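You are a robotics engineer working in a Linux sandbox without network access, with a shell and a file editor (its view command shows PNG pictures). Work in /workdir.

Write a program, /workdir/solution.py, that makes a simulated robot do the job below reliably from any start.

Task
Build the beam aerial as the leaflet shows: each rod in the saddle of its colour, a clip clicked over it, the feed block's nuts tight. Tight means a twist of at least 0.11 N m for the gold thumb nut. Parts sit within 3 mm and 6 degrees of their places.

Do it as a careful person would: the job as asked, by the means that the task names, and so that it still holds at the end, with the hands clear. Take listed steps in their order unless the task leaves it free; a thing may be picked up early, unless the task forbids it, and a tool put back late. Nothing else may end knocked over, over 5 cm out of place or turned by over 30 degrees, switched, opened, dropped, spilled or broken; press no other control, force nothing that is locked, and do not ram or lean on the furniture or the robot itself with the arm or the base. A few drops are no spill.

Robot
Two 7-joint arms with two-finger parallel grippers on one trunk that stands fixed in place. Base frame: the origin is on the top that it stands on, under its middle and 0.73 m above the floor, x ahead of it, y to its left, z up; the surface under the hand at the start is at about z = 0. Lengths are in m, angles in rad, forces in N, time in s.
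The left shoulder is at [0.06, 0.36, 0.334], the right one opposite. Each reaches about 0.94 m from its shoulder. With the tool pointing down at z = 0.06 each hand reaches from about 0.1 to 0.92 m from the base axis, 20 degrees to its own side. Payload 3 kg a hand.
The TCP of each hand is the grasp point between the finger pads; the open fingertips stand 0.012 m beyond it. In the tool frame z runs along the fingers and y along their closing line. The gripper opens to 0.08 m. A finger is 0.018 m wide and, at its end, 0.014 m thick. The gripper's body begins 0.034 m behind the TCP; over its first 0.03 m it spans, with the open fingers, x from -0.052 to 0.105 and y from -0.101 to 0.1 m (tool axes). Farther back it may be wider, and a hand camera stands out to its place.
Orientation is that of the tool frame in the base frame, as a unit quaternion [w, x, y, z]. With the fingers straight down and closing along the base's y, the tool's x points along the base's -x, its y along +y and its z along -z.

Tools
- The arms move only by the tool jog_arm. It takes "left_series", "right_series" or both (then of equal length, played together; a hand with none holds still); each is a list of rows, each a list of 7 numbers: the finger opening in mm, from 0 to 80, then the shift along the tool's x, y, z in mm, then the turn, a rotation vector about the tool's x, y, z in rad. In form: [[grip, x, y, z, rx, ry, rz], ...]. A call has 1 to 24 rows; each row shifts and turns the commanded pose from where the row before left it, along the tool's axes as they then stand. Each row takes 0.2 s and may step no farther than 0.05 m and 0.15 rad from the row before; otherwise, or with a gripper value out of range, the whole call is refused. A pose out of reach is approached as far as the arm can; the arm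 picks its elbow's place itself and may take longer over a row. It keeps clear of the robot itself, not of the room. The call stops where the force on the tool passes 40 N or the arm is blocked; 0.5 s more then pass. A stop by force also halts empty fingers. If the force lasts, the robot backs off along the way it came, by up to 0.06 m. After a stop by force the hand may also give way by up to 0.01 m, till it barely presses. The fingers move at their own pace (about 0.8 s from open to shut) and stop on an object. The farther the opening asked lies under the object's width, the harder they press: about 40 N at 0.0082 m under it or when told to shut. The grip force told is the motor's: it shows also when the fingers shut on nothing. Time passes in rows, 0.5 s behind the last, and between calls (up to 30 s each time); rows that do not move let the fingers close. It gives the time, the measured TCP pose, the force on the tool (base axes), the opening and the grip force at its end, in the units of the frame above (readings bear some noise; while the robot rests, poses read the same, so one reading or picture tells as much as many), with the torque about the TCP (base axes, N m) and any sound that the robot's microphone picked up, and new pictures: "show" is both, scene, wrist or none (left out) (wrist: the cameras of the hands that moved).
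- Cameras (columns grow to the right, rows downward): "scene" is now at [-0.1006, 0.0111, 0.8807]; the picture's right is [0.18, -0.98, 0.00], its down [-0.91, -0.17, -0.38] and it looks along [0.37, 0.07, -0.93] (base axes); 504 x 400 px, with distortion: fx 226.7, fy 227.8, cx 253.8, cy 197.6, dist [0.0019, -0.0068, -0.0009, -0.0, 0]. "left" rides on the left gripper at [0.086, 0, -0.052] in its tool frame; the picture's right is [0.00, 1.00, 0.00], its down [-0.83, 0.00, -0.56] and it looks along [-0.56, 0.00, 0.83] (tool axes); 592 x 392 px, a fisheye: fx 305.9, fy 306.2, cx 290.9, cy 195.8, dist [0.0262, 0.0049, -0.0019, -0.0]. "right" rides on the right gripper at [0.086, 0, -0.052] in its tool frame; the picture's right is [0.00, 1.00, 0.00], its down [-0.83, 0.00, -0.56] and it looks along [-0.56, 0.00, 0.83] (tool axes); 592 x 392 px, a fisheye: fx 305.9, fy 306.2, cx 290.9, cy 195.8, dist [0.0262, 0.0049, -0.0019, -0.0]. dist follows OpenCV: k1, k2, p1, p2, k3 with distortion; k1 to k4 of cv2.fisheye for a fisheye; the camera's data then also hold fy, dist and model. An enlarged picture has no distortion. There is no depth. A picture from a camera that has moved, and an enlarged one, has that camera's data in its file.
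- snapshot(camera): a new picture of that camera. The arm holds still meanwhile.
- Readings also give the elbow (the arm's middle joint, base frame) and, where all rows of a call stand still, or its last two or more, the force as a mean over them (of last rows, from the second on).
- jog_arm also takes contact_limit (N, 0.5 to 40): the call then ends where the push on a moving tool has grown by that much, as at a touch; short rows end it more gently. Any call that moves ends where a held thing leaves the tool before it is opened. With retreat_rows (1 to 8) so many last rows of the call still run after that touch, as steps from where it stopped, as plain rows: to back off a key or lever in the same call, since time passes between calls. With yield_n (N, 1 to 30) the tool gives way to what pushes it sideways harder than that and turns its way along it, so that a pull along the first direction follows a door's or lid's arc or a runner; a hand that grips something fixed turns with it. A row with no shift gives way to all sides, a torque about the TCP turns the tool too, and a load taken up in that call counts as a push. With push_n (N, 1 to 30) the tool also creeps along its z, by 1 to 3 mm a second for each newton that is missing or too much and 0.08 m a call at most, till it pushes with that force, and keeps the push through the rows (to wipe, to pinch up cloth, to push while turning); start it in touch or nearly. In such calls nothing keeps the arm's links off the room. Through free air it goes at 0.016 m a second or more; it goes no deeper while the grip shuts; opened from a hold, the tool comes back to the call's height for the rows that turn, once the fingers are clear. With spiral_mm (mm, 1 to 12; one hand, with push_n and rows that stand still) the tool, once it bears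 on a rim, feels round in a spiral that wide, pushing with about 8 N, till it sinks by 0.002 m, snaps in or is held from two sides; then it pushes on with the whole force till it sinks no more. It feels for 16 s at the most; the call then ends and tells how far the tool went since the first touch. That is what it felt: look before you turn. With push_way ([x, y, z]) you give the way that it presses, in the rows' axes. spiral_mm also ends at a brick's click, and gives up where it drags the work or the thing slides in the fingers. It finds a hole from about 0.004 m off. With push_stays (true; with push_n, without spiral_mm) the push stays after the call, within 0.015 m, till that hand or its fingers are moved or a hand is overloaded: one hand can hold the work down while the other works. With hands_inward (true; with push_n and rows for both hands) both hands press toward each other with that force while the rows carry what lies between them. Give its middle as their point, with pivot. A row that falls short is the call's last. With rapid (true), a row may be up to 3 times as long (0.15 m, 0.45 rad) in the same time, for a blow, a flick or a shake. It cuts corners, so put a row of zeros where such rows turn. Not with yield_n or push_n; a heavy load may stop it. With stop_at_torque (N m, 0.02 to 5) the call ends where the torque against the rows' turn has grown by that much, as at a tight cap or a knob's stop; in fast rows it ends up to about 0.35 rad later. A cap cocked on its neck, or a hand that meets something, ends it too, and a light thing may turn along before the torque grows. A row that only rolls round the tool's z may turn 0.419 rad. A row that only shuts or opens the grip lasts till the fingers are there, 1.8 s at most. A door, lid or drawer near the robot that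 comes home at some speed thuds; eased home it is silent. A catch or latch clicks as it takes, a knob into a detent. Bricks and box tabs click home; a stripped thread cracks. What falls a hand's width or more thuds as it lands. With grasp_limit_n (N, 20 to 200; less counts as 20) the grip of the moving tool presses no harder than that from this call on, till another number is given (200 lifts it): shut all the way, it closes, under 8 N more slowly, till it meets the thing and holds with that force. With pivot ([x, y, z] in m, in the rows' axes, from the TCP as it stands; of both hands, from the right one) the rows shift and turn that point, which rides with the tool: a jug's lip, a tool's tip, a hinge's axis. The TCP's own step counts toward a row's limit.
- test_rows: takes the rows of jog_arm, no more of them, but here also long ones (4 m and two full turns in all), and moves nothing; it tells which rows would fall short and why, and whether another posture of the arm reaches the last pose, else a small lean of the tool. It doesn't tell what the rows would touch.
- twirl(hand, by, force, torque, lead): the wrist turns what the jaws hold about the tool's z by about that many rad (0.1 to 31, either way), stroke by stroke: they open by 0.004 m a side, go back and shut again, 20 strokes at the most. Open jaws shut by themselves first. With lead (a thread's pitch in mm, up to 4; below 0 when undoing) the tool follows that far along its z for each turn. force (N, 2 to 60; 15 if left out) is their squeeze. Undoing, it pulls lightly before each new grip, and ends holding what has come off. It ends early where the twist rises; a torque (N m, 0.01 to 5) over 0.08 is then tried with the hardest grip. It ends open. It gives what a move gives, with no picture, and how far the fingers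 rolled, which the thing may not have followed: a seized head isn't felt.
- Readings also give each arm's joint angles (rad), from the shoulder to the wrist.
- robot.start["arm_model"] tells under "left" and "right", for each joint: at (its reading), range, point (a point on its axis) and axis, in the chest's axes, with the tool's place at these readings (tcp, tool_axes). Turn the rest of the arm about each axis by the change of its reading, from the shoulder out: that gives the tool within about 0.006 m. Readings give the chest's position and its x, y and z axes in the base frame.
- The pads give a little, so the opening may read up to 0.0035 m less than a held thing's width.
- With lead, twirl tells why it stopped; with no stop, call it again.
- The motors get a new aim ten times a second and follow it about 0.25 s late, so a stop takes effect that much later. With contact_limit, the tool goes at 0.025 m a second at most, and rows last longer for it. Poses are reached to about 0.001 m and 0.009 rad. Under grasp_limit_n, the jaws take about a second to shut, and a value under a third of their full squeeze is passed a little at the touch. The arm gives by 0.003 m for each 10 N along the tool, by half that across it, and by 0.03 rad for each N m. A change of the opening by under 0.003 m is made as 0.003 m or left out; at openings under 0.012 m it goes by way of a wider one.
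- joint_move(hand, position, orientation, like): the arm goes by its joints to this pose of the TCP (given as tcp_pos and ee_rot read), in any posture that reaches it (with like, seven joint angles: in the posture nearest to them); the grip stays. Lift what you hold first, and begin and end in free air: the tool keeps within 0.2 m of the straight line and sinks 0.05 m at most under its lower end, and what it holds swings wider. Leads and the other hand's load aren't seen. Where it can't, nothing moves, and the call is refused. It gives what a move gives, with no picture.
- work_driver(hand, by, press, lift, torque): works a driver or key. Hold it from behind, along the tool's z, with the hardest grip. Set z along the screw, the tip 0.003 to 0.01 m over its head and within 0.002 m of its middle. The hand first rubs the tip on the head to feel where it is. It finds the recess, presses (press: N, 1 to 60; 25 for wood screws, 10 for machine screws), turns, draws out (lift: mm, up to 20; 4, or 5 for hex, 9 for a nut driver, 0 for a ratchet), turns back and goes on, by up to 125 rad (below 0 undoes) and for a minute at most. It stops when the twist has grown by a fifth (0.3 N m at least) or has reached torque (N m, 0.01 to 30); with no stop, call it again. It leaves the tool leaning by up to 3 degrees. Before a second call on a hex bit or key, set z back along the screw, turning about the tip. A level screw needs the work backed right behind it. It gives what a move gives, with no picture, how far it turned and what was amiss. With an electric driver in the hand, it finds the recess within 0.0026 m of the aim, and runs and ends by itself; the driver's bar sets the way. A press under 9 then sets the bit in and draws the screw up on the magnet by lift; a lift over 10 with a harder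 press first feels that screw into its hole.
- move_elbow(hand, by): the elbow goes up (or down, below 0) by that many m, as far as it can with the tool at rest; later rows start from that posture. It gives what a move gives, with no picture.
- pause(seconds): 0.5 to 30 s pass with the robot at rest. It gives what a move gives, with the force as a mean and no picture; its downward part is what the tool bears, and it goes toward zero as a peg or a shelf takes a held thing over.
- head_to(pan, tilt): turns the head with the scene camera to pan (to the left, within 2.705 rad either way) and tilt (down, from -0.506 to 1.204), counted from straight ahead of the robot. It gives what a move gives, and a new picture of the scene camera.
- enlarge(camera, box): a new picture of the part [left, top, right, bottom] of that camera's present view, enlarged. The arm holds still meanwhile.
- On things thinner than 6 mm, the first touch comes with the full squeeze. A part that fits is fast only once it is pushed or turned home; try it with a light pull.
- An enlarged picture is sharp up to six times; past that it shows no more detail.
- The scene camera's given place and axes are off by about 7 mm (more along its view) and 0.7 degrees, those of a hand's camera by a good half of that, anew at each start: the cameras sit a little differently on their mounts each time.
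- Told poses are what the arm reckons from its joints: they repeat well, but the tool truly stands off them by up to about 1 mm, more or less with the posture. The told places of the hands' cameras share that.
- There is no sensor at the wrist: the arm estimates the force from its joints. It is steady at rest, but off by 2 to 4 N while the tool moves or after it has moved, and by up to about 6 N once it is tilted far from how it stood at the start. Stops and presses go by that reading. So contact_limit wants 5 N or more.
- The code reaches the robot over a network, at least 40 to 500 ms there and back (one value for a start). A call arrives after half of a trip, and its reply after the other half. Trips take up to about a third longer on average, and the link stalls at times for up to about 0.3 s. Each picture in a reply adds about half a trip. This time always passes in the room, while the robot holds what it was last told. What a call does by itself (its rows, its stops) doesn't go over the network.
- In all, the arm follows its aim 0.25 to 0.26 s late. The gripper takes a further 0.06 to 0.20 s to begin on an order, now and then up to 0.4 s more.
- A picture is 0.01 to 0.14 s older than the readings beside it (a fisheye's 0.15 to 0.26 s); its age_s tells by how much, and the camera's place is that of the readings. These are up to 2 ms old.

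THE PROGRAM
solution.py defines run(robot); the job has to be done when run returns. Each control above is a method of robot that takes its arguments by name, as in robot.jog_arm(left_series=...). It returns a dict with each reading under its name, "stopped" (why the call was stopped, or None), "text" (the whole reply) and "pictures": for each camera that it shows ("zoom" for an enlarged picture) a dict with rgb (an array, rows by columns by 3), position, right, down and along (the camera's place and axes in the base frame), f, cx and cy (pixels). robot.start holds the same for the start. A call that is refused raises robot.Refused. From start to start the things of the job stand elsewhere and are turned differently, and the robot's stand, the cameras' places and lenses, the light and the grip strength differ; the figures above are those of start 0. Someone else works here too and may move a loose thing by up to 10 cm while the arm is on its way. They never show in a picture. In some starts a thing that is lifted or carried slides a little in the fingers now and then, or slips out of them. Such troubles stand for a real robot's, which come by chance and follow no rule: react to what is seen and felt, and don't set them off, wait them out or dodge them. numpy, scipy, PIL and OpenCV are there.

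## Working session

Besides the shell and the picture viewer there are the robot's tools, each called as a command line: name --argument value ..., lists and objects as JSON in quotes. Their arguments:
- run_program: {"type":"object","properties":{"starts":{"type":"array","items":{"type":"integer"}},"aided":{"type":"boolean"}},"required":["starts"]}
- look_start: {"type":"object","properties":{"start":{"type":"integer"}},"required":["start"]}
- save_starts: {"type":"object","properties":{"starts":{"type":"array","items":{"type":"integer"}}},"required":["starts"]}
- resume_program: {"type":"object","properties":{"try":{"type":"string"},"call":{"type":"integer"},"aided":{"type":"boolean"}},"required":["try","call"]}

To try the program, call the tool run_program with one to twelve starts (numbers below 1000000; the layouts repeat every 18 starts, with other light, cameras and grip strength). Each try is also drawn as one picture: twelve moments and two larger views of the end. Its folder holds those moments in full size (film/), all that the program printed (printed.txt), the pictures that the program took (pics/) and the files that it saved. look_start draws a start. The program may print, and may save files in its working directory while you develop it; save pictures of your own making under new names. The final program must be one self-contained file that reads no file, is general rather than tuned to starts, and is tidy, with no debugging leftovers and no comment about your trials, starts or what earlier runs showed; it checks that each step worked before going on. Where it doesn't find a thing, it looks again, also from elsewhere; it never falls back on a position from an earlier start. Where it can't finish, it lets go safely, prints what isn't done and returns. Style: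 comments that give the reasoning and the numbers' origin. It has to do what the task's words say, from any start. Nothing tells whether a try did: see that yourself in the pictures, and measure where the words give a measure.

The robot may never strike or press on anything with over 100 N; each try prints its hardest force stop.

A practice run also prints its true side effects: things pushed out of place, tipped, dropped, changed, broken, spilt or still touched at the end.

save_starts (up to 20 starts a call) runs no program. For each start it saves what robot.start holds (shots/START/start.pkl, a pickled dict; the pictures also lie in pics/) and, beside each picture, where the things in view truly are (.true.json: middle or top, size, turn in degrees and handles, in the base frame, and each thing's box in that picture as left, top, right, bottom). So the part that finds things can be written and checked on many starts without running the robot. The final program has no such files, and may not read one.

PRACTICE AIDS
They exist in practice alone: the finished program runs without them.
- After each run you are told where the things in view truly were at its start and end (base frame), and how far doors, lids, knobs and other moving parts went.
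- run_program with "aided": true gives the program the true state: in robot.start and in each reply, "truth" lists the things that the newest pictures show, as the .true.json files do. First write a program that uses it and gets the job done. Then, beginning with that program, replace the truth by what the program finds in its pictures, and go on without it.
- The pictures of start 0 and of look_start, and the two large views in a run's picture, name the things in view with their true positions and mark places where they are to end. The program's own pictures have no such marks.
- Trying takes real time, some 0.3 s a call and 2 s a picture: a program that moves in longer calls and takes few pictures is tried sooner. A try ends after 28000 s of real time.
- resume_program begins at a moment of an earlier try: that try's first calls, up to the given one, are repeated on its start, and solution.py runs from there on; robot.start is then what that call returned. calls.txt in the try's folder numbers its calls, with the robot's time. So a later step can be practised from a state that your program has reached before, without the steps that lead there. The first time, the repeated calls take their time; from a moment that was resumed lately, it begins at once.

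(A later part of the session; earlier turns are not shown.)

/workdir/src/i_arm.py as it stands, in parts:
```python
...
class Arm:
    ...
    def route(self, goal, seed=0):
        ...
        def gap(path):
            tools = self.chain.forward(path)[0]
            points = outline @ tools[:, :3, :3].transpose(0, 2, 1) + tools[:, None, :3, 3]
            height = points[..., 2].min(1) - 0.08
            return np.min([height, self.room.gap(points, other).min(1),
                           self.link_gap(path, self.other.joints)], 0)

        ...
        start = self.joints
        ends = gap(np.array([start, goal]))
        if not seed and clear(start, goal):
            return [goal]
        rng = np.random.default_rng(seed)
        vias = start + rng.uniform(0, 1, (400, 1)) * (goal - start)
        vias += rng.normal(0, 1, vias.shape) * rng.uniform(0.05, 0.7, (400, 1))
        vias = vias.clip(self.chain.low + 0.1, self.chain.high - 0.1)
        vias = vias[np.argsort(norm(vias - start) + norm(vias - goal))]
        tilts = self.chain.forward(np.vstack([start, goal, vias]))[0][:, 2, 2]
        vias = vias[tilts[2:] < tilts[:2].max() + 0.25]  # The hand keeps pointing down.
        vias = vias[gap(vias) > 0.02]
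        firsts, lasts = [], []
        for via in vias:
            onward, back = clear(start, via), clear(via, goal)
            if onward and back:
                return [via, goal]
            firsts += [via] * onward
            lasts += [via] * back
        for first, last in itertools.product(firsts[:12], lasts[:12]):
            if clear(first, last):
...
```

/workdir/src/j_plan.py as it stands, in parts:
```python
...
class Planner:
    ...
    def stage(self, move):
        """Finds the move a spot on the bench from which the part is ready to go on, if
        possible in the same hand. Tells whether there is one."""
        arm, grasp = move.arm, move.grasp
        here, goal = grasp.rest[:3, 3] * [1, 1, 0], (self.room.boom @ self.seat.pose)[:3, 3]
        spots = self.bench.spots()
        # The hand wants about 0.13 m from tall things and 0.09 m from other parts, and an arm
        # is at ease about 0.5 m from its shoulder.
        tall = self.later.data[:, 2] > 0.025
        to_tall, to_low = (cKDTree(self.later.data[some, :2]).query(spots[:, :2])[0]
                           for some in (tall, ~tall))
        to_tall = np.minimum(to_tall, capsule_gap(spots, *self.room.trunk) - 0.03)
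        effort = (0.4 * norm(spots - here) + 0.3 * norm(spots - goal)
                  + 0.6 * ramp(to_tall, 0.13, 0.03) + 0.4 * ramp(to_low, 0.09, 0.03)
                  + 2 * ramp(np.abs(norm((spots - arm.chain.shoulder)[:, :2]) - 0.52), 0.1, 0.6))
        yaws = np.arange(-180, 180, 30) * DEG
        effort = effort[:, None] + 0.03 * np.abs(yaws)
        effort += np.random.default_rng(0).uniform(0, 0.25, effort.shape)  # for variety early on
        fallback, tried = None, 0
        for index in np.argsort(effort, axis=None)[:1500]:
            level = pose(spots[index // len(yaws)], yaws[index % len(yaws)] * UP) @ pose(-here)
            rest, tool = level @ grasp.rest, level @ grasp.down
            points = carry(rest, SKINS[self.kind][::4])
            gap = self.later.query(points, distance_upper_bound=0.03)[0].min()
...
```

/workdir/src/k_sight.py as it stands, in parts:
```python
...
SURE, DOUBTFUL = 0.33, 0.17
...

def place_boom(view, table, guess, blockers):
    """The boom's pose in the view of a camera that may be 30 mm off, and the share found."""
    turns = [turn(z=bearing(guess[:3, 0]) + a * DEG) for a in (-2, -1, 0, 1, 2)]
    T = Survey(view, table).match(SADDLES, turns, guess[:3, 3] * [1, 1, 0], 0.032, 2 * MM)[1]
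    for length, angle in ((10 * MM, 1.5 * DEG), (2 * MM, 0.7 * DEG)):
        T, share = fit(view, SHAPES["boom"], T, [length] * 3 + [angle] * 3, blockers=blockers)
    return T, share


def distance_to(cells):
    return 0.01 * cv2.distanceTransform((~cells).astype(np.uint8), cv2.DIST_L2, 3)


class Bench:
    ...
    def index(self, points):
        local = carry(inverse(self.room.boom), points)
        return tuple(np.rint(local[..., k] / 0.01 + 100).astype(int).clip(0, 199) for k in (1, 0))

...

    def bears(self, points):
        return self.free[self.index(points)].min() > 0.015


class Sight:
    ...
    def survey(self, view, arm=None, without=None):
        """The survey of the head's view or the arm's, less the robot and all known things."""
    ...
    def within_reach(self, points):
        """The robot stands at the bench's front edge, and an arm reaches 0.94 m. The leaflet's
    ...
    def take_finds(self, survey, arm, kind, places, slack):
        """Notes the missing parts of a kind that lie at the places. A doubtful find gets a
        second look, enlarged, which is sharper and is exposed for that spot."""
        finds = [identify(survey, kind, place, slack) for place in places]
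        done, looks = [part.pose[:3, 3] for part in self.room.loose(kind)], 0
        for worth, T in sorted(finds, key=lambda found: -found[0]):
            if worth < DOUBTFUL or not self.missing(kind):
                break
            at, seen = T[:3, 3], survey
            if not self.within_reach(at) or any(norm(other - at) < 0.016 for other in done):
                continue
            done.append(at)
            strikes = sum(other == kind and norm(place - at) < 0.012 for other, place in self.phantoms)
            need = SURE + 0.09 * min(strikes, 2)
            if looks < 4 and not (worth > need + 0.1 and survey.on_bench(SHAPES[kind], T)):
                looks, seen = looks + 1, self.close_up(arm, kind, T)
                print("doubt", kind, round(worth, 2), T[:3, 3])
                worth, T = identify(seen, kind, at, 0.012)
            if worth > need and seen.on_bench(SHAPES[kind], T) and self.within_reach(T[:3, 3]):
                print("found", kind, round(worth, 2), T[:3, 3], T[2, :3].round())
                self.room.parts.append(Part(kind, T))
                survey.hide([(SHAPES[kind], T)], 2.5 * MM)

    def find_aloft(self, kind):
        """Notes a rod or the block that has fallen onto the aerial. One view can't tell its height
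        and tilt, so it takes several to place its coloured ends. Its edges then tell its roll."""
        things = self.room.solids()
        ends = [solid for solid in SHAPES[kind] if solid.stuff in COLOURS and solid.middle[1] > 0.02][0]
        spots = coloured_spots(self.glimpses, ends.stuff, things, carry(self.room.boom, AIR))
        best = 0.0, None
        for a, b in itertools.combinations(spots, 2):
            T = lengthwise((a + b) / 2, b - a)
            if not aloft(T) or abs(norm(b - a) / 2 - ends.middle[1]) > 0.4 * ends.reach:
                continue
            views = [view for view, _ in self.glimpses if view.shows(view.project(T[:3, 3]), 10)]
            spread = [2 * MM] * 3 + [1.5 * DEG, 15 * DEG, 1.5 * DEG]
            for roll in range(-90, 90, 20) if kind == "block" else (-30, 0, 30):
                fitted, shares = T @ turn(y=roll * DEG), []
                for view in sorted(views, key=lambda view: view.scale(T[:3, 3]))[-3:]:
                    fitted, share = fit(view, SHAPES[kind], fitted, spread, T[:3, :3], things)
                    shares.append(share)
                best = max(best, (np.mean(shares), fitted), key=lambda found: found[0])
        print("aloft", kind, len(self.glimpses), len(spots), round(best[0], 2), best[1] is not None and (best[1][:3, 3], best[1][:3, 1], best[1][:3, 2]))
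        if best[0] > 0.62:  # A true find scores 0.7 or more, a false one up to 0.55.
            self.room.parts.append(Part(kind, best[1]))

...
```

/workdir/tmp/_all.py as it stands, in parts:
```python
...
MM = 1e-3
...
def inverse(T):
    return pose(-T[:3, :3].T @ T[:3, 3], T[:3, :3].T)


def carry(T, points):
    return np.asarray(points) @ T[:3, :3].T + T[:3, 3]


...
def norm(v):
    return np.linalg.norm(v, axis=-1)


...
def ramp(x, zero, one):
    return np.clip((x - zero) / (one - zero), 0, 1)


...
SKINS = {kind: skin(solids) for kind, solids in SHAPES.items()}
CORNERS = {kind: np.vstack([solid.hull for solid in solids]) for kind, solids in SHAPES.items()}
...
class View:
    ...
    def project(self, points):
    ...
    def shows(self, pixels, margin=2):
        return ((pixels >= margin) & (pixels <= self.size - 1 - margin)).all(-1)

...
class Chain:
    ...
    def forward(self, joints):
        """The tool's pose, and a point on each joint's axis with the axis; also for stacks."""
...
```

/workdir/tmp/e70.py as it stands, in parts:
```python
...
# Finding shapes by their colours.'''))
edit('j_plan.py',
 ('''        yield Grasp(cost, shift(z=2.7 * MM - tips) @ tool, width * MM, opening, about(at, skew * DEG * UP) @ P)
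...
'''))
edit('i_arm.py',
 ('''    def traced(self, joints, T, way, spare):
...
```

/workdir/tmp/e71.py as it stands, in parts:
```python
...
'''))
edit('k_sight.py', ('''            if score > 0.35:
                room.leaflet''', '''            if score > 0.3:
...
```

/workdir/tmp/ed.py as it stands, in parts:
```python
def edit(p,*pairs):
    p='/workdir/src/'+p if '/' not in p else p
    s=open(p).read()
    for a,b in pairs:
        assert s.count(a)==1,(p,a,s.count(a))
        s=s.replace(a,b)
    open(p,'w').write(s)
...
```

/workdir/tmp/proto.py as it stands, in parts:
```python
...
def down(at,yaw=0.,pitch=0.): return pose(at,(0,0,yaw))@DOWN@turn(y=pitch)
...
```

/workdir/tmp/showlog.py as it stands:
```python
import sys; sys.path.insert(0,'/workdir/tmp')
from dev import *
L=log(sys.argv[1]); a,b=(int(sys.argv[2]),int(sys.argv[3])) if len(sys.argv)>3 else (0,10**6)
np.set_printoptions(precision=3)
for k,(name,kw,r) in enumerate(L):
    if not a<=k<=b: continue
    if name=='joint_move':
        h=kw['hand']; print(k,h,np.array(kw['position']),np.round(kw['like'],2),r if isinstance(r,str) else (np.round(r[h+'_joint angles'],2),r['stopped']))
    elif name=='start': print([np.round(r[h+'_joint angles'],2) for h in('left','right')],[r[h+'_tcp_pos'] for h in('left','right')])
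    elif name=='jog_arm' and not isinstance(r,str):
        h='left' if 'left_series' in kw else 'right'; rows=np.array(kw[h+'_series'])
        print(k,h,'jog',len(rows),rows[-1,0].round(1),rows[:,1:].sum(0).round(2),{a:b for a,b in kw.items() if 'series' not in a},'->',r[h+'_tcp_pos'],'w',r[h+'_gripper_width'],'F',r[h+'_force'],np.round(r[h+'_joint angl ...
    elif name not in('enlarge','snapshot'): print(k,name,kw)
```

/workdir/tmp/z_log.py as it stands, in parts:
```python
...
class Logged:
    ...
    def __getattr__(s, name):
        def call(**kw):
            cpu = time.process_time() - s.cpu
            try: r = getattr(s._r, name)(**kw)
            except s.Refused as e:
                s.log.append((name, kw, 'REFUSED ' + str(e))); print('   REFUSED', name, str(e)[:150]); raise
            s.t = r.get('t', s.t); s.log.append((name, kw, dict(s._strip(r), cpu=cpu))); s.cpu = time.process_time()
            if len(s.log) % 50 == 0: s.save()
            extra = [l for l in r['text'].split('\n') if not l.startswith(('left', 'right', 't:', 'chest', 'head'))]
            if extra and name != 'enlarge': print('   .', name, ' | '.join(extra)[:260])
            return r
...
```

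```bash
cd /workdir; awk -F'[][ ]' '$2>=250 && $2<=345' runs/039_start3000/out.txt | grep -v "snapshot" | cut -c1-200 | head -50; echo; grep -n "passed\|40 N" runs/039_start3005/out.txt | cut -c1-300
```

```text
[250 763s] grasp orange 0.0132 0.014 [ 0.233 -0.183 -0.1  ]
[252 768s]    . joint_move stopped (right hand): the held thing left the tool; the commanded pose is now the measured one
[252 768s] orange rod: the part slipped out of the fingers
[254 768s] doubt orange 0.28 [ 0.3751 -0.0056  0.0069]
[255 768s] doubt orange 0.21 [ 0.4316 -0.0198  0.0069]
[256 768s] doubt orange 0.3 [ 0.3698 -0.0028  0.0069]
[257 768s] doubt orange 0.24 [ 0.4446 -0.0223  0.0069]
[259 776s] aloft orange 2 19 0.45 (array([0.3308, 0.0385, 0.0425]), array([-0.2063, -0.9781,  0.0273]), array([-0.2776,  0.0853,  0.9569]))
[260 776s] doubt orange 0.3 [ 0.3942 -0.0264  0.0069]
[261 776s] doubt orange 0.31 [ 0.3936 -0.0264  0.0069]
[264 786s] aloft orange 3 18 0.59 (array([ 0.3848, -0.0045,  0.0368]), array([ 0.8539, -0.265 , -0.4479]), array([ 0.1402, -0.7117,  0.6884]))
[265 786s] doubt orange 0.4 [0.393  0.0058 0.0069]
[266 786s] doubt orange 0.4 [0.393  0.0058 0.0069]
[277 798s] aloft orange 4 17 0.39 (array([0.3393, 0.0628, 0.0197]), array([ 0.0277, -0.971 , -0.2375]), array([-0.0896, -0.239 ,  0.9669]))
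[278 798s] doubt orange 0.26 [ 0.4001 -0.0072  0.0069]
[279 798s] doubt orange 0.25 [ 0.4027 -0.0084  0.0069]
[282 815s] aloft orange 5 17 0.47 (array([0.3375, 0.0656, 0.0179]), array([ 0.0822, -0.9817, -0.1716]), array([-0.0266, -0.1743,  0.9843]))
[283 815s] doubt orange 0.34 [ 0.3736 -0.0046  0.0069]
[284 815s] doubt orange 0.36 [ 0.3676 -0.0028  0.0069]
[286 824s] aloft orange 5 20 0.53 (array([0.3418, 0.0646, 0.0188]), array([ 0.0319, -0.9826, -0.1829]), array([-0.0965, -0.1852,  0.978 ]))
[289 833s] aloft orange 5 21 0.56 (array([0.3408, 0.0617, 0.0211]), array([ 0.0933, -0.9581, -0.2709]), array([-0.0336, -0.2749,  0.9609]))
[292 842s] aloft orange 5 16 0.69 (array([0.3409, 0.0296, 0.0446]), array([-0.0019, -1.    ,  0.0082]), array([0.0177, 0.0081, 0.9998]))
[292 842s] MOVE clip left [0.4712 0.2681 0.008 ] 0.51 [ 0.4367 -0.0846  0.008 ] [-0.  0. -1.]
[294 852s] examine clip left 0.55 (array([-1.0152, -0.8849,  0.    ]), array([0., 1., 0.])) 0.81
[294 852s] MOVE clip left [0.4712 0.2681 0.008 ] 0.1 [ 0.4357 -0.0855  0.008 ] [-0.  0. -1.]
[298 862s] grasp clip 0.0198 0.0206 [ 0.8325  0.4998 -0.    ]
[303 873s]    . jog_arm stopped in row 5 (left hand): the force on the tool changed by as much as was asked; the commanded pose now lies on the row's line, as far along as the tool got
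[303 873s] set down [ 0.5492 -0.0601 -0.    ]
[305 876s] orange rod: neither hand can get at the part
[308 895s] aloft orange 2 0 0.0 False
[308 895s] found orange 0.46 [0.3941 0.0046 0.0069] [0. 0. 1.]
[308 895s] MOVE orange left [ 0.2012 -0.0019  0.0069] 0.36 [0.3941 0.0046 0.0069] [-0.263   0.07   -0.9623]
[310 899s] examine orange left 0.21 (array([-14.0666,  -9.3959,   0.    ]), array([0., 0., 1.])) 0.14
[310 899s] orange rod: the orange part isn't where it was seen
[311 899s] aloft orange 3 17 0.35 (array([0.3469, 0.04  , 0.0476]), array([-0.0554, -0.9924,  0.1101]), array([0.018 , 0.1092, 0.9939]))
[312 899s] doubt orange 0.41 [ 0.4407 -0.0254  0.0069]
[312 899s] found orange 0.36 [ 0.4524 -0.0296  0.0069] [0. 0. 1.]
[312 899s] MOVE orange left [ 0.2012 -0.0319  0.0069] 0.58 [ 0.4524 -0.0296  0.0069] [ 0. -0. -1.]
[314 908s] examine orange left 0.0 False 0.23
[314 908s] orange rod: the orange part isn't where it was seen
[315 908s] aloft orange 4 17 0.33 (array([0.3482, 0.0378, 0.053 ]), array([-0.0384, -0.9814,  0.1879]), array([0.0511, 0.1858, 0.9813]))
[316 908s] doubt orange 0.28 [ 0.3864 -0.0117  0.0069]
[317 908s] doubt orange 0.28 [ 0.3863 -0.0119  0.0069]
[319 919s] aloft orange 5 21 0.35 (array([ 0.3298, -0.127 ,  0.0177]), array([ 0.0071, -0.9784, -0.2064]), array([-0.4628, -0.1862,  0.8667]))
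[320 919s] doubt orange 0.36 [0.3644 0.0026 0.0069]
[321 919s] doubt orange 0.36 [0.3646 0.0026 0.0069]
[323 930s] aloft orange 5 24 0.88 (array([ 0.3842, -0.0076,  0.0337]), array([ 0.8736, -0.2716, -0.4038]), array([0.486 , 0.4439, 0.7529]))
[323 930s] MOVE orange left [ 0.2012 -0.0319  0.0069] 0.54 [ 0.3842 -0.0076  0.0337] [-0.3856  0.1199 -0.9149]
[325 939s] examine orange left 0.55 (array([ 0.7113, -0.5292, -0.8918]), array([ 0.519 , -0.4065,  0.7519])) 0.8
[325 939s] MOVE orange left [ 0.2012 -0.0019  0.0069] 0.65 [ 0.3849 -0.0082  0.0328] [-0.3878  0.122  -0.9136]

93:[158 641s]    . jog_arm stops so far: 1, the hardest at 40 N | stopped in row 1 (right hand): the force on the tool passed its limit at 40 N (the readings are from after the stop); the commanded pose is now the measured one
95:[159 643s]    . jog_arm stops so far: 1, the hardest at 40 N
96:[160 645s]    . joint_move stops so far: 1, the hardest at 40 N
97:[161 647s]    . jog_arm stops so far: 1, the hardest at 40 N
98:[162 648s]    . jog_arm stops so far: 1, the hardest at 40 N
99:[163 650s]    . jog_arm stops so far: 1, the hardest at 40 N | stopped in row 3 (right hand): the force on the tool changed by as much as was asked; the commanded pose now lies on the row's line, as far along as the tool got
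101:[164 651s]    . jog_arm stops so far: 1, the hardest at 40 N
102:[165 653s]    . jog_arm stops so far: 1, the hardest at 40 N
104:[166 655s]    . joint_move stops so far: 1, the hardest at 40 N
107:[168 657s]    . jog_arm stops so far: 1, the hardest at 40 N
108:[169 658s]    . jog_arm stops so far: 1, the hardest at 40 N
109:[170 660s]    . jog_arm stops so far: 1, the hardest at 40 N
110:[171 662s]    . jog_arm stops so far: 1, the hardest at 40 N
112:[172 663s]    . jog_arm stops so far: 1, the hardest at 40 N
113:[173 665s]    . joint_move stops so far: 1, the hardest at 40 N
114:[174 668s]    . joint_move stops so far: 1, the hardest at 40 N
115:[175 671s]    . jog_arm stops so far: 1, the hardest at 40 N
118:[177 675s]    . jog_arm stops so far: 1, the hardest at 40 N | stopped in row 13 (right hand): the force on the tool changed by as much as was asked; the commanded pose now lies on the row's line, as far along as the tool got
120:[178 676s]    . jog_arm stops so far: 1, the hardest at 40 N
121:[179 677s]    . jog_arm stops so far: 1, the hardest at 40 N
126:[181 679s]    . jog_arm stops so far: 1, the hardest at 40 N
127:[182 682s]    . joint_move stops so far: 1, the hardest at 40 N
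128:[183 684s]    . joint_move stops so far: 1, the hardest at 40 N
131:[185 686s]    . jog_arm stops so far: 1, the hardest at 40 N
132:[186 688s]    . jog_arm stops so far: 1, the hardest at 40 N
133:[187 690s]    . jog_arm stops so far: 1, the hardest at 40 N | stopped in row 3 (right hand): the force on the tool changed by as much as was asked; the commanded pose now lies on the row's line, as far along as the tool got
134:[188 692s]    . jog_arm stops so far: 1, the hardest at 40 N
136:[189 693s]    . jog_arm stops so far: 1, the hardest at 40 N
137:[190 695s]    . jog_arm stops so far: 1, the hardest at 40 N
145:[193 703s]    . joint_move stops so far: 1, the hardest at 40 N
146:[194 705s]    . joint_move stops so far: 1, the hardest at 40 N
149:[196 708s]    . jog_arm stops so far: 1, the hardest at 40 N
150:[197 711s]    . jog_arm stops so far: 1, the hardest at 40 N
151:[198 712s]    . jog_arm stops so far: 1, the hardest at 40 N
152:[199 714s]    . jog_arm stops so far: 1, the hardest at 40 N
154:[200 716s]    . jog_arm stops so far: 1, the hardest at 40 N
155:[201 719s]    . joint_move stops so far: 1, the hardest at 40 N
156:[202 721s]    . jog_arm stops so far: 1, the hardest at 40 N
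157:[203 722s]    . jog_arm stops so far: 1, the hardest at 40 N
158:[204 724s]    . jog_arm stops so far: 1, the hardest at 40 N | stopped in row 5 (right hand): the force on the tool changed by as much as was asked; the commanded pose now lies on the row's line, as far along as the tool got
160:[205 725s]    . jog_arm stops so far: 1, the hardest at 40 N
161:[206 727s]    . jog_arm stops so far: 1, the hardest at 40 N
163:[207 730s]    . joint_move stops so far: 1, the hardest at 40 N
166:[209 732s]    . jog_arm stops so far: 1, the hardest at 40 N
167:[210 734s]    . jog_arm stops so far: 1, the hardest at 40 N
168:[211 736s]    . jog_arm stops so far: 1, the hardest at 40 N
169:[212 737s]    . jog_arm stops so far: 1, the hardest at 40 N
171:[213 739s]    . jog_arm stops so far: 1, the hardest at 40 N
172:[214 742s]    . joint_move stops so far: 1, the hardest at 40 N
173:[215 744s]    . jog_arm stops so far: 1, the hardest at 40 N
176:[217 748s]    . jog_arm stops so far: 1, the hardest at 40 N | stopped in row 11 (right hand): the force on the tool changed by as much as was asked; the commanded pose now lies on the row's line, as far along as the tool got
178:[218 749s]    . jog_arm stops so far: 1, the hardest at 40 N
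179:[219 750s]    . jog_arm stops so far: 1, the hardest at 40 N
182:[221 754s]    . jog_arm stops so far: 1, the hardest at 40 N | stopped in row 12 (right hand): the force on the tool changed by as much as was asked; the commanded pose now lies on the row's line, as far along as the tool got
184:[222 760s]    . jog_arm the right tool went since the first touch: [0.0006, -0.0014, -0.0031] | stops so far: 1, the hardest at 40 N | stopped in row 8 (right hand): it sank and bears again, or is held from two sides; the commanded pose is now the measured one
186:[223 762s]    . jog_arm stops so far: 1, the hardest at 40 N
187:[224 763s]    . jog_arm stops so far: 1, the hardest at 40 N
192:[226 765s]    . jog_arm stops so far: 1, the hardest at 40 N
193:[227 769s]    . joint_move stops so far: 1, the hardest at 40 N
196:[229 771s]    . jog_arm stops so far: 1, the hardest at 40 N
197:[230 772s]    . jog_arm stops so far: 1, the hardest at 40 N
198:[231 774s]    . jog_arm stops so far: 1, the hardest at 40 N
199:[232 776s]    . jog_arm stops so far: 1, the hardest at 40 N
201:[233 778s]    . jog_arm stops so far: 1, the hardest at 40 N
202:[234 782s]    . joint_move stops so far: 1, the hardest at 40 N
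203:[235 784s]    . jog_arm stops so far: 1, the hardest at 40 N
206:[237 788s]    . jog_arm stops so far: 1, the hardest at 40 N | stopped in row 12 (right hand): the force on the tool changed by as much as was asked; the commanded pose now lies on the row's line, as far along as the tool got
208:[238 789s]    . jog_arm stops so far: 1, the hardest at 40 N
209:[239 790s]    . jog_arm stops so far: 1, the hardest at 40 N
212:[241 794s]    . jog_arm stops so far: 1, the hardest at 40 N | stopped in row 13 (right hand): the force on the tool changed by as much as was asked; the commanded pose now lies on the row's line, as far along as the tool got
214:[242 795s]    . jog_arm stops so far: 1, the hardest at 40 N
215:[243 796s]    . jog_arm stops so far: 1, the hardest at 40 N
220:[245 798s]    . jog_arm stops so far: 1, the hardest at 40 N
221:[246 801s]    . joint_move stops so far: 1, the hardest at 40 N
224:[248 802s]    . jog_arm stops so far: 1, the hardest at 40 N
225:[249 804s]    . jog_arm stops so far: 1, the hardest at 40 N
226:[250 806s]    . jog_arm stops so far: 1, the hardest at 40 N
227:[251 807s]    . jog_arm stops so far: 1, the hardest at 40 N
229:[252 810s]    . jog_arm stops so far: 1, the hardest at 40 N
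230:[253 812s]    . joint_move stops so far: 1, the hardest at 40 N
231:[254 815s]    . jog_arm stops so far: 1, the hardest at 40 N
234:[256 818s]    . jog_arm stops so far: 1, the hardest at 40 N | stopped in row 13 (right hand): the force on the tool changed by as much as was asked; the commanded pose now lies on the row's line, as far along as the tool got
236:[257 820s]    . jog_arm stops so far: 1, the hardest at 40 N
237:[258 821s]    . jog_arm stops so far: 1, the hardest at 40 N
242:[260 824s]    . jog_arm stops so far: 1, the hardest at 40 N
243:[261 827s]    . joint_move stops so far: 1, the hardest at 40 N
246:[263 831s]    . jog_arm stops so far: 1, the hardest at 40 N
247:[264 833s]    . jog_arm stops so far: 1, the hardest at 40 N
248:[265 834s]    . jog_arm stops so far: 1, the hardest at 40 N
249:[266 835s]    . jog_arm stops so far: 1, the hardest at 40 N
251:[267 838s]    . jog_arm stops so far: 1, the hardest at 40 N
252:[268 841s]    . joint_move stops so far: 1, the hardest at 40 N
253:[269 843s]    . joint_move stops so far: 1, the hardest at 40 N
254:[270 845s]    . jog_arm stops so far: 1, the hardest at 40 N
255:[271 847s]    . jog_arm stops so far: 1, the hardest at 40 N
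256:[272 849s]    . jog_arm stops so far: 1, the hardest at 40 N | stopped in row 8 (right hand): the force on the tool changed by as much as was asked; the commanded pose now lies on the row's line, as far along as the tool got
258:[273 850s]    . jog_arm stops so far: 1, the hardest at 40 N
259:[274 852s]    . jog_arm stops so far: 1, the hardest at 40 N
261:[275 854s]    . joint_move stops so far: 1, the hardest at 40 N
264:[277 856s]    . jog_arm stops so far: 1, the hardest at 40 N
265:[278 858s]    . jog_arm stops so far: 1, the hardest at 40 N
266:[279 860s]    . jog_arm stops so far: 1, the hardest at 40 N
267:[280 861s]    . jog_arm stops so far: 1, the hardest at 40 N
269:[281 863s]    . jog_arm stops so far: 1, the hardest at 40 N
270:[282 865s]    . joint_move stops so far: 1, the hardest at 40 N
271:[283 868s]    . jog_arm stops so far: 1, the hardest at 40 N
274:[285 872s]    . jog_arm stops so far: 1, the hardest at 40 N | stopped in row 13 (right hand): the force on the tool changed by as much as was asked; the commanded pose now lies on the row's line, as far along as the tool got
276:[286 873s]    . jog_arm stops so far: 1, the hardest at 40 N
277:[287 874s]    . jog_arm stops so far: 1, the hardest at 40 N
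282:[289 876s]    . jog_arm stops so far: 1, the hardest at 40 N
283:[290 878s]    . joint_move stops so far: 1, the hardest at 40 N
286:[292 881s]    . jog_arm stops so far: 1, the hardest at 40 N
287:[293 882s]    . jog_arm stops so far: 1, the hardest at 40 N
288:[294 884s]    . jog_arm stops so far: 1, the hardest at 40 N
289:[295 886s]    . jog_arm stops so far: 1, the hardest at 40 N
291:[296 888s]    . jog_arm stops so far: 1, the hardest at 40 N
292:[297 890s]    . joint_move stops so far: 1, the hardest at 40 N
293:[298 893s]    . jog_arm stops so far: 1, the hardest at 40 N
297:[300 897s]    . jog_arm stops so far: 1, the hardest at 40 N | stopped in row 15 (right hand): the force on the tool changed by as much as was asked; the commanded pose now lies on the row's line, as far along as the tool got
299:[301 899s]    . jog_arm stops so far: 1, the hardest at 40 N
300:[302 900s]    . jog_arm stops so far: 1, the hardest at 40 N
301:[303 903s]    . jog_arm heard: snap | stops so far: 1, the hardest at 40 N
302:[304 904s]    . jog_arm stops so far: 1, the hardest at 40 N
303:[305 906s]    . jog_arm stops so far: 1, the hardest at 40 N
304:[306 907s]    . jog_arm stops so far: 1, the hardest at 40 N
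309:[308 909s]    . jog_arm stops so far: 1, the hardest at 40 N
310:[309 912s]    . joint_move stops so far: 1, the hardest at 40 N
311:[310 914s]    . joint_move stops so far: 1, the hardest at 40 N
< truncated lines 180-198 >
...    . jog_arm stops so far: 1, the hardest at 40 N
341:[333 960s]    . jog_arm stops so far: 1, the hardest at 40 N
342:[334 963s]    . joint_move stops so far: 1, the hardest at 40 N
343:[335 965s]    . jog_arm stops so far: 1, the hardest at 40 N
347:[337 969s]    . jog_arm stops so far: 1, the hardest at 40 N | stopped in row 13 (right hand): the force on the tool changed by as much as was asked; the commanded pose now lies on the row's line, as far along as the tool got
349:[338 970s]    . jog_arm stops so far: 1, the hardest at 40 N
350:[339 971s]    . jog_arm stops so far: 1, the hardest at 40 N
354:[341 976s]    . jog_arm stops so far: 1, the hardest at 40 N | stopped in row 15 (right hand): the force on the tool changed by as much as was asked; the commanded pose now lies on the row's line, as far along as the tool got
356:[342 978s]    . jog_arm stops so far: 1, the hardest at 40 N
357:[343 980s]    . jog_arm heard: snap | stops so far: 1, the hardest at 40 N
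358:[344 981s]    . jog_arm stops so far: 1, the hardest at 40 N
359:[345 982s]    . jog_arm stops so far: 1, the hardest at 40 N
364:[347 985s]    . jog_arm stops so far: 1, the hardest at 40 N
365:[348 987s]    . joint_move stops so far: 1, the hardest at 40 N
366:[349 991s]    . joint_move stops so far: 1, the hardest at 40 N
367:[350 994s]    . joint_move stops so far: 1, the hardest at 40 N
368:[351 998s]    . joint_move stops so far: 1, the hardest at 40 N
371:[353 1000s]    . joint_move stops so far: 1, the hardest at 40 N
374:[355 1002s]    . jog_arm stops so far: 1, the hardest at 40 N
375:[356 1004s]    . jog_arm stops so far: 1, the hardest at 40 N
376:[357 1006s]    . jog_arm stops so far: 1, the hardest at 40 N
377:[358 1008s]    . jog_arm stops so far: 1, the hardest at 40 N
379:[359 1010s]    . jog_arm stops so far: 1, the hardest at 40 N
380:[360 1011s]    . joint_move stops so far: 1, the hardest at 40 N
381:[361 1013s]    . jog_arm stops so far: 1, the hardest at 40 N
382:[362 1015s]    . jog_arm stops so far: 1, the hardest at 40 N
383:[363 1016s]    . jog_arm stops so far: 1, the hardest at 40 N | stopped in row 3 (left hand): the force on the tool changed by as much as was asked; the commanded pose now lies on the row's line, as far along as the tool got
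385:[364 1017s]    . jog_arm stops so far: 1, the hardest at 40 N
386:[365 1019s]    . jog_arm stops so far: 1, the hardest at 40 N
388:[366 1025s]    . joint_move stops so far: 1, the hardest at 40 N
391:[368 1027s]    . jog_arm stops so far: 1, the hardest at 40 N
392:[369 1029s]    . jog_arm stops so far: 1, the hardest at 40 N
393:[370 1031s]    . jog_arm stops so far: 1, the hardest at 40 N
394:[371 1032s]    . jog_arm stops so far: 1, the hardest at 40 N
396:[372 1034s]    . jog_arm stops so far: 1, the hardest at 40 N
397:[373 1037s]    . joint_move stops so far: 1, the hardest at 40 N
398:[374 1040s]    . joint_move stops so far: 1, the hardest at 40 N
399:[375 1042s]    . jog_arm stops so far: 1, the hardest at 40 N
400:[376 1044s]    . jog_arm stops so far: 1, the hardest at 40 N
401:[377 1045s]    . jog_arm stops so far: 1, the hardest at 40 N | stopped in row 3 (left hand): the force on the tool changed by as much as was asked; the commanded pose now lies on the row's line, as far along as the tool got
403:[378 1046s]    . jog_arm stops so far: 1, the hardest at 40 N
404:[379 1048s]    . jog_arm stops so far: 1, the hardest at 40 N
406:[380 1051s]    . joint_move stops so far: 1, the hardest at 40 N
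407:[381 1052s]    . joint_move stops so far: 1, the hardest at 40 N
410:[383 1054s]    . jog_arm stops so far: 1, the hardest at 40 N
411:[384 1056s]    . jog_arm stops so far: 1, the hardest at 40 N
412:[385 1058s]    . jog_arm stops so far: 1, the hardest at 40 N
413:[386 1059s]    . jog_arm stops so far: 1, the hardest at 40 N
415:[387 1061s]    . jog_arm stops so far: 1, the hardest at 40 N
416:[388 1063s]    . joint_move stops so far: 1, the hardest at 40 N
417:[389 1065s]    . jog_arm stops so far: 1, the hardest at 40 N
421:[391 1070s]    . jog_arm stops so far: 1, the hardest at 40 N | stopped in row 15 (left hand): the force on the tool changed by as much as was asked; the commanded pose now lies on the row's line, as far along as the tool got
423:[392 1072s]    . jog_arm heard: snap | stops so far: 1, the hardest at 40 N
424:[393 1073s]    . jog_arm stops so far: 1, the hardest at 40 N
425:[394 1075s]    . jog_arm stops so far: 1, the hardest at 40 N
426:[395 1076s]    . jog_arm stops so far: 1, the hardest at 40 N
431:[397 1078s]    . jog_arm stops so far: 1, the hardest at 40 N
432:[398 1081s]    . joint_move stops so far: 1, the hardest at 40 N
435:[400 1083s]    . joint_move stops so far: 1, the hardest at 40 N
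436:[401 1085s]    . joint_move stops so far: 1, the hardest at 40 N
439:[403 1087s]    . jog_arm stops so far: 1, the hardest at 40 N
440:[404 1089s]    . jog_arm stops so far: 1, the hardest at 40 N
441:[405 1090s]    . jog_arm stops so far: 1, the hardest at 40 N
442:[406 1092s]    . jog_arm stops so far: 1, the hardest at 40 N
444:[407 1094s]    . jog_arm stops so far: 1, the hardest at 40 N
445:[408 1097s]    . joint_move stops so far: 1, the hardest at 40 N
446:[409 1098s]    . joint_move stops so far: 1, the hardest at 40 N
447:[410 1101s]    . jog_arm stops so far: 1, the hardest at 40 N
448:[411 1102s]    . jog_arm stops so far: 1, the hardest at 40 N
449:[412 1104s]    . jog_arm stops so far: 1, the hardest at 40 N | stopped in row 7 (left hand): the force on the tool changed by as much as was asked; the commanded pose now lies on the row's line, as far along as the tool got
451:[413 1106s]    . jog_arm stops so far: 1, the hardest at 40 N
452:[414 1108s]    . jog_arm stops so far: 1, the hardest at 40 N
454:[415 1114s]    . joint_move stops so far: 1, the hardest at 40 N
457:[417 1116s]    . jog_arm stops so far: 1, the hardest at 40 N
458:[418 1118s]    . jog_arm stops so far: 1, the hardest at 40 N
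459:[419 1120s]    . jog_arm stops so far: 1, the hardest at 40 N
460:[420 1121s]    . jog_arm stops so far: 1, the hardest at 40 N
462:[421 1123s]    . jog_arm stops so far: 1, the hardest at 40 N
463:[422 1126s]    . joint_move stops so far: 1, the hardest at 40 N
464:[423 1129s]    . joint_move stops so far: 1, the hardest at 40 N
465:[424 1131s]    . jog_arm stops so far: 1, the hardest at 40 N
466:[425 1133s]    . jog_arm stops so far: 1, the hardest at 40 N
467:[426 1134s]    . jog_arm stops so far: 1, the hardest at 40 N | stopped in row 4 (left hand): the force on the tool changed by as much as was asked; the commanded pose now lies on the row's line, as far along as the tool got
469:[427 1136s]    . jog_arm stops so far: 1, the hardest at 40 N
470:[428 1138s]    . jog_arm stops so far: 1, the hardest at 40 N
472:[429 1140s]    . joint_move stops so far: 1, the hardest at 40 N
473:[430 1141s]    . joint_move stops so far: 1, the hardest at 40 N
476:[432 1143s]    . jog_arm stops so far: 1, the hardest at 40 N
477:[433 1145s]    . jog_arm stops so far: 1, the hardest at 40 N
478:[434 1146s]    . jog_arm stops so far: 1, the hardest at 40 N
479:[435 1148s]    . jog_arm stops so far: 1, the hardest at 40 N
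481:[436 1150s]    . jog_arm stops so far: 1, the hardest at 40 N
482:[437 1152s]    . joint_move stops so far: 1, the hardest at 40 N
483:[438 1154s]    . jog_arm stops so far: 1, the hardest at 40 N
487:[440 1158s]    . jog_arm stops so far: 1, the hardest at 40 N | stopped in row 15 (left hand): the force on the tool changed by as much as was asked; the commanded pose now lies on the row's line, as far along as the tool got
489:[441 1161s]    . jog_arm stops so far: 1, the hardest at 40 N
490:[442 1162s]    . jog_arm stops so far: 1, the hardest at 40 N
491:[443 1164s]    . jog_arm heard: snap | stops so far: 1, the hardest at 40 N
492:[444 1166s]    . jog_arm stops so far: 1, the hardest at 40 N
493:[445 1167s]    . jog_arm stops so far: 1, the hardest at 40 N
494:[446 1169s]    . jog_arm stops so far: 1, the hardest at 40 N
499:[448 1171s]    . jog_arm stops so far: 1, the hardest at 40 N
500:[449 1175s]    . joint_move stops so far: 1, the hardest at 40 N
501:[450 1179s]    . joint_move stops so far: 1, the hardest at 40 N
502:[451 1181s]    . joint_move stops so far: 1, the hardest at 40 N
503:[452 1183s]    . joint_move stops so far: 1, the hardest at 40 N
506:[454 1186s]    . jog_arm stops so far: 1, the hardest at 40 N
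507:[455 1188s]    . jog_arm stops so far: 1, the hardest at 40 N
508:[456 1190s]    . jog_arm stops so far: 1, the hardest at 40 N
509:[457 1192s]    . jog_arm stops so far: 1, the hardest at 40 N
511:[458 1194s]    . jog_arm stops so far: 1, the hardest at 40 N
512:[459 1195s]    . joint_move stops so far: 1, the hardest at 40 N
513:[460 1197s]    . jog_arm stops so far: 1, the hardest at 40 N
514:[461 1199s]    . jog_arm stops so far: 1, the hardest at 40 N
515:[462 1201s]    . jog_arm stops so far: 1, the hardest at 40 N | stopped in row 5 (right hand): the force on the tool changed by as much as was asked; the commanded pose now lies on the row's line, as far along as the tool got
517:[463 1202s]    . jog_arm stops so far: 1, the hardest at 40 N
518:[464 1204s]    . jog_arm stops so far: 1, the hardest at 40 N
520:[465 1206s]    . joint_move stops so far: 1, the hardest at 40 N
521:[466 1208s]    . joint_move stops so far: 1, the hardest at 40 N
524:[468 1210s]    . jog_arm stops so far: 1, the hardest at 40 N
525:[469 1212s]    . jog_arm stops so far: 1, the hardest at 40 N
526:[470 1213s]    . jog_arm stops so far: 1, the hardest at 40 N
527:[471 1215s]    . jog_arm stops so far: 1, the hardest at 40 N
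529:[472 1217s]    . jog_arm stops so far: 1, the hardest at 40 N
530:[473 1221s]    . joint_move stops so far: 1, the hardest at 40 N
531:[474 1224s]    . joint_move stops so far: 1, the hardest at 40 N
532:[475 1226s]    . jog_arm stops so far: 1, the hardest at 40 N
533:[476 1227s]    . jog_arm stops so far: 1, the hardest at 40 N
534:[477 1230s]    . jog_arm stops so far: 1, the hardest at 40 N | stopped in row 6 (right hand): the force on the tool changed by as much as was asked; the commanded pose now lies on the row's line, as far along as the tool got
536:[478 1231s]    . jog_arm stops so far: 1, the hardest at 40 N
537:[479 1233s]    . jog_arm stops so far: 1, the hardest at 40 N
539:[480 1235s]    . joint_move stops so far: 1, the hardest at 40 N
542:[482 1237s]    . jog_arm stops so far: 1, the hardest at 40 N
543:[483 1238s]    . jog_arm stops so far: 1, the hardest at 40 N
544:[484 1240s]    . jog_arm stops so far: 1, the hardest at 40 N
545:[485 1241s]    . jog_arm stops so far: 1, the hardest at 40 N
547:[486 1243s]    . jog_arm stops so far: 1, the hardest at 40 N
548:[487 1246s]    . joint_move stops so far: 1, the hardest at 40 N
549:[488 1248s]    . jog_arm stops so far: 1, the hardest at 40 N
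553:[490 1252s]    . jog_arm stops so far: 1, the hardest at 40 N | stopped in row 14 (right hand): the force on the tool changed by as much as was asked; the commanded pose now lies on the row's line, as far along as the tool got
555:[491 1255s]    . jog_arm heard: snap | stops so far: 1, the hardest at 40 N
556:[492 1256s]    . jog_arm stops so far: 1, the hardest at 40 N
557:[493 1257s]    . jog_arm stops so far: 1, the hardest at 40 N
558:[494 1258s]    . jog_arm stops so far: 1, the hardest at 40 N
563:[496 1263s]    . jog_arm stops so far: 1, the hardest at 40 N
564:[497 1266s]    . joint_move stops so far: 1, the hardest at 40 N
565:[498 1270s]    . joint_move stops so far: 1, the hardest at 40 N
568:[500 1275s]    . jog_arm stops so far: 1, the hardest at 40 N
569:[501 1276s]    . jog_arm stops so far: 1, the hardest at 40 N
570:[502 1278s]    . jog_arm stops so far: 1, the hardest at 40 N
571:[503 1280s]    . jog_arm stops so far: 1, the hardest at 40 N
573:[504 1282s]    . jog_arm stops so far: 1, the hardest at 40 N
574:[505 1285s]    . joint_move stops so far: 1, the hardest at 40 N
575:[506 1287s]    . joint_move stops so far: 1, the hardest at 40 N
576:[507 1289s]    . jog_arm stops so far: 1, the hardest at 40 N
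577:[508 1291s]    . jog_arm stops so far: 1, the hardest at 40 N
578:[509 1292s]    . jog_arm stops so far: 1, the hardest at 40 N | stopped in row 5 (right hand): the force on the tool changed by as much as was asked; the commanded pose now lies on the row's line, as far along as the tool got
580:[510 1294s]    . jog_arm stops so far: 1, the hardest at 40 N
581:[511 1296s]    . jog_arm stops so far: 1, the hardest at 40 N
583:[512 1299s]    . joint_move stops so far: 1, the hardest at 40 N
586:[514 1301s]    . jog_arm stops so far: 1, the hardest at 40 N
587:[515 1302s]    . jog_arm stops so far: 1, the hardest at 40 N
588:[516 1304s]    . jog_arm stops so far: 1, the hardest at 40 N
589:[517 1306s]    . jog_arm stops so far: 1, the hardest at 40 N
591:[518 1308s]    . jog_arm stops so far: 1, the hardest at 40 N
592:[519 1310s]    . joint_move stops so far: 1, the hardest at 40 N
593:[520 1312s]    . joint_move stops so far: 1, the hardest at 40 N
594:[521 1314s]    . jog_arm stops so far: 1, the hardest at 40 N
595:[522 1316s]    . jog_arm stops so far: 1, the hardest at 40 N
596:[523 1317s]    . jog_arm stops so far: 1, the hardest at 40 N | stopped in row 6 (right hand): the force on the tool changed by as much as was asked; the commanded pose now lies on the row's line, as far along as the tool got
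598:[524 1319s]    . jog_arm stops so far: 1, the hardest at 40 N
599:[525 1321s]    . jog_arm stops so far: 1, the hardest at 40 N
601:[526 1322s]    . joint_move stops so far: 1, the hardest at 40 N
604:[528 1324s]    . jog_arm stops so far: 1, the hardest at 40 N
605:[529 1326s]    . jog_arm stops so far: 1, the hardest at 40 N
606:[530 1328s]    . jog_arm stops so far: 1, the hardest at 40 N
607:[531 1329s]    . jog_arm stops so far: 1, the hardest at 40 N
609:[532 1331s]    . jog_arm stops so far: 1, the hardest at 40 N
610:[533 1333s]    . joint_move stops so far: 1, the hardest at 40 N
611:[534 1336s]    . jog_arm stops so far: 1, the hardest at 40 N
615:[536 1340s]    . jog_arm stops so far: 1, the hardest at 40 N | stopped in row 15 (right hand): the force on the tool changed by as much as was asked; the commanded pose now lies on the row's line, as far along as the tool got
617:[537 1342s]    . jog_arm heard: snap | stops so far: 1, the hardest at 40 N
618:[538 1344s]    . jog_arm stops so far: 1, the hardest at 40 N
619:[539 1345s]    . jog_arm stops so far: 1, the hardest at 40 N
620:[540 1346s]    . jog_arm stops so far: 1, the hardest at 40 N
624:[542 1348s]    . jog_arm stops so far: 1, the hardest at 40 N
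625:[543 1351s]    . joint_move stops so far: 1, the hardest at 40 N
626:[544 1354s]    . joint_move stops so far: 1, the hardest at 40 N
627:[545 1355s]    . head_to stops so far: 1, the hardest at 40 N
```

```bash
cd /workdir/tmp; sed -i "s/'t:', 'chest', 'head'))/'t:', 'chest', 'head', 'stops so far'))/" z_log.py; grep -v "so far: 1, the hardest at 40 N$" ../runs/039_start3005/out.txt | awk -F'[][ ]' '$2>=153 && $2<=160' | cut -c1-200; python3 showlog.py 039_start3005 154 160 | cut -c1-260
```

```text
[154 634s] examine orange right 0.78 (array([-0.8478,  1.5235,  0.    ]), array([0., 0., 1.])) 0.92
[154 634s] MOVE orange right [ 0.6116 -0.4122  0.0069] 0.13 [ 0.4593 -0.2137  0.0069] [-0.1228  0.0969 -0.9877]
[158 641s]    . jog_arm stops so far: 1, the hardest at 40 N | stopped in row 1 (right hand): the force on the tool passed its limit at 40 N (the readings are from after the stop); the commanded pose 
[158 641s] grasp orange 0.0133 0.014 [0.5032 0.1877 1.4804]
155 right jog 1 24.0 [0. 0. 0. 0. 0. 0.] {} -> [0.4645, -0.218, 0.1312] w 0.0232 F [-0.6, 1.3, -0.2] [ 0.12  0.07  0.2   2.57  0.2   0.59 -0.77] 
156 right jog 5 24.0 [ -0.69 -12.11  86.78  -0.     0.    -0.  ] {} -> [0.4631, -0.216, 0.0431] w 0.0232 F [-0.7, -0.3, 0.4] [ 0.13  0.34  0.19  2.55  0.19  0.36 -0.78] 
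157 right jog 3 24.0 [ 0.  0. 25.  0.  0.  0.] {'contact_limit': 8} -> [0.4597, -0.214, 0.0184] w 0.0232 F [-0.2, 0.6, 0.8] [ 0.13  0.41  0.19  2.54  0.18  0.29 -0.78] 
158 right jog 1 0.0 [0. 0. 0. 0. 0. 0.] {} -> [0.4605, -0.2141, 0.0201] w 0.0133 F [-0.8, -0.1, 2.0] [ 0.13  0.4   0.19  2.54  0.18  0.3  -0.77] stopped in row 1 (right hand): the force
159 right jog 6 0.0 [   0.52   17.83 -112.11   -0.     -0.      0.  ] {} -> [0.4594, -0.2142, 0.133] w 0.0133 F [0.2, -0.3, -0.5] [ 0.11  0.06  0.21  2.59  0.21  0.59 -0.76] 
160 right [ 0.611 -0.412  0.134] [-0.1   0.38  0.    2.08  0.01  0.84 -1.53] (array([-0.12,  0.38,  0.02,  2.08,  0.  ,  0.84, -1.52]), None)
```

```bash
cd /workdir/tmp; cat > e72.py <<'EOF'
from ed import *
edit('i_arm.py', ('''        vias = vias[np.argsort(norm(vias - start) + norm(vias - goal))]
        tilts = self.chain.forward(np.vstack([start, goal, vias]))[0][:, 2, 2]
        vias = vias[tilts[2:] < tilts[:2].max() + 0.25]  # The hand keeps pointing down.
        vias = vias[gap(vias) > 0.02]
''', '''        at_ends, tools = (self.chain.forward(joints)[0] for joints in (np.array([start, goal]), vias))
        # A part isn't carried higher or farther out than need be: 0.1 m of detour count as a rad.
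        length = norm(tools[:, None, :3, 3] - at_ends[:, :3, 3]).sum(1)
        effort = norm(vias - start) + norm(vias - goal) + 10 * length * bool(self.load)
        upright = tools[:, 2, 2] < at_ends[:, 2, 2].max() + 0.25  # The hand keeps pointing down.
        vias = vias[upright][np.argsort(effort[upright])]
        vias = vias[gap(vias) > 0.02]
'''))
edit('k_sight.py',
 ('''    def bears(self, points):
''', '''    def to_edge(self, points):
        return distance_to(~self.top)[self.index(points)]

    def bears(self, points):
'''),
 ('''            need = SURE + 0.09 * min(strikes, 2)
''', '''            need = SURE + 0.11 * strikes
'''),
 ('''            at, seen = T[:3, 3], survey
            if not self.within_reach(at) or any(norm(other - at) < 0.016 for other in done):
                continue
''', '''            at, seen = T[:3, 3], survey
            # At the picture's border, any sliver of a bigger thing would pass for a part.
            framed = survey.view.shows(survey.view.project(carry(T, CORNERS[kind].clip(-0.02, 0.02)))).all()
            if not (framed and self.within_reach(at)) or any(norm(other - at) < 0.016 for other in done):
                continue
'''),
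 ('''                best = max(best, (np.mean(shares), fitted), key=lambda found: found[0])
''', '''                if np.mean(shares) > best[0] and not overlaps(kind, fitted, things):
                    best = np.mean(shares), fitted
'''),
 ('''def place_boom(view, table, guess, blockers):
''', '''def overlaps(kind, T, things):
    """Whether a part at T would reach into one of the things by more than a fit's error."""
    return any(solid.gap(carry(inverse(P) @ T, SKINS[kind])).min() < -4 * MM
               for solids, P in things for solid in solids)


def place_boom(view, table, guess, blockers):
'''))
edit('j_plan.py', ('''        # The hand wants about 0.13 m from tall things and 0.09 m from other parts, and an arm
        # is at ease about 0.5 m from its shoulder.
''', '''        # The hand wants about 0.13 m from tall things and 0.09 m from other parts; an arm is at
        # ease about 0.5 m from its shoulder; and a clip that falls may bounce 0.3 m towards an edge.
'''), ('''                  + 0.6 * ramp(to_tall, 0.13, 0.03) + 0.4 * ramp(to_low, 0.09, 0.03)
''', '''                  + 0.6 * ramp(to_tall, 0.13, 0.03) + 0.4 * ramp(to_low, 0.09, 0.03)
                  + 0.5 * ramp(self.bench.to_edge(spots), 0.3, 0.1)
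'''))
EOF
python3 e72.py; cat plan_test.py | head -70
```

```text
import sys; sys.path.insert(0,'/workdir/tmp')
from dev import *
load(globals())
LAY=pickle.load(open('/workdir/tmp/layouts.pkl','rb'))
if not any(k=='yellow' for k,T in LAY[11]['parts']): LAY[11]['parts'].append(('yellow',pose((0.156,-0.564,0.007),(0,0,1.0))))
if sum(k=='nut' for k,T in LAY[12]['parts'])<2: LAY[12]['parts'].append(('nut',pose((0.147,0,0.007))))
class Fake:
    class Refused(Exception): pass
    def __init__(s,n): s.start=pickle.load(open(f'/workdir/shots/{n}/start.pkl','rb'))
class FakeBench:
    def __init__(s,room): s.room=room
    def ok(s,P,r):
        room=s.room; loc=carry(inverse(room.boom),P); yc=(inverse(room.boom)@room.leaflet)[0,3]
        return (room.wall_gap(P)>r)&(room.wall_gap(P)<0.83-r)&(np.abs(loc[:,0]-yc)<0.55)&(capsule_gap(P,*room.trunk)>r)&(LEAFLET_ROOM.gap(carry(inverse(room.leaflet),P))>r)&(P[:,0]>0)
    def spots(s):
        g=np.array([(x,y,0) for x in np.arange(0,0.8,0.03) for y in np.arange(-0.75,0.75,0.03)]); return g[s.ok(g,0.06)]
    def bears(s,P): return s.ok(P,0.03).all()
class FakeJob(Job):
    def __init__(s,n,parts=None):
        super().__init__(Fake(n)); L=LAY[n]; room=s.room
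        room.boom=L['boom']; room.leaflet=L['leaflet']@shift(y=-0.095); room.parts=[Part(k,resting(k,T)) for k,T in parts or L['parts']]
        for a in s.arms: a.choose_park()
        for a in s.arms: a.joints=a.park; a.tcp=a.chain.forward(a.park)[0]
        s.sight.bench=FakeBench(room); s.out=[]; s.stats=dict(moves=0,vias=0,fail=0,travel=0)
        s.sight.search=lambda *a: None
    def forget(s,near=None): raise RuntimeError('stuck')
    def trav(s,a,q):
        for arm,goal in((a.other,a.other.park),(a,q)):
            if np.abs(arm.joints-goal).max()>0.01:
                r=next(filter(None,(arm.route(goal,k) for k in range(3))),None)
                if not r: s.out.append('NOROUTE'); r=[goal]; s.stats['fail']+=1
                s.stats['vias']+=len(r)-1
                for v in r: s.stats['travel']+=1.1+1.5*np.abs(v-arm.joints).max(); arm.joints=v
                arm.tcp=arm.chain.forward(arm.joints)[0]
    def carry_out(s,m,replan,seat):
        a,part=m.arm,m.part; a.opening=m.grasp.opening; s.trav(a,m.joints)
        q=a.traced(a.joints,m.way_in[-1],m.way_in[::-1][1:]+m.way_out,0.0)
        if q is None: s.out.append('TRACE'); s.stats['fail']+=1
        else: a.joints=q
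        a.load,a.grip,a.width=part,m.grasp.grip,m.grasp.width; s.trav(a,m.next_joints); a.load=None
        t=m.grasp.tool; lean=np.arcsin(t[2,0])/DEG; roll=np.arcsin(t[2,1])/DEG; slide=norm((m.way_out[1]-m.way_out[0])[:3,3])/MM; skew=apart(part.pose,m.grasp.gripped)[1]/DEG
        tip=m.seated is None and m.rest[2,2]>part.pose[2,2]+.5
        s.out.append(f"{part.kind[:3]}{a.hand[0].upper()}{'+' if m.seated is not None else '^' if tip else '>'}{m.cost:.1f}"+(f'/l{lean:.0f}' if abs(lean)>1 and not tip else '')+(f'/r{roll:.0f}' if abs(roll)>1 else '')+(f'/k{skew:.0f}' if skew>1 else '')+(f'/s{slide:.0f}' if slide>1 else ''))
        if m.seated is not None: part.seat=seat; part.pose=s.room.boom@m.seated
        else: part.pose=m.rest; part.tries=2
        s.stats['moves']+=1
def play(n,parts=None):
    job=FakeJob(n,parts); t=time.time()
    try: job.build()
    except (Setback,RuntimeError) as e:
        seat=next(x for x in SEATS if not job.room.built(x)); job.out.append(f'FAIL {seat.name} {[p.pose[:2,3].round(3) for p in job.room.loose(seat.kind)]}')
    job.stats['cpu']=time.time()-t
    print(n,{k:round(v) for k,v in job.stats.items()},' '.join(o for o in job.out if not ('+' in o or '^' in o) or '/' in o or (o[4] in '+^' and float(o[5:])>1.8)),flush=True); return job
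if __name__=='__main__':
    for n in map(int,sys.argv[1:]): play(n)
```

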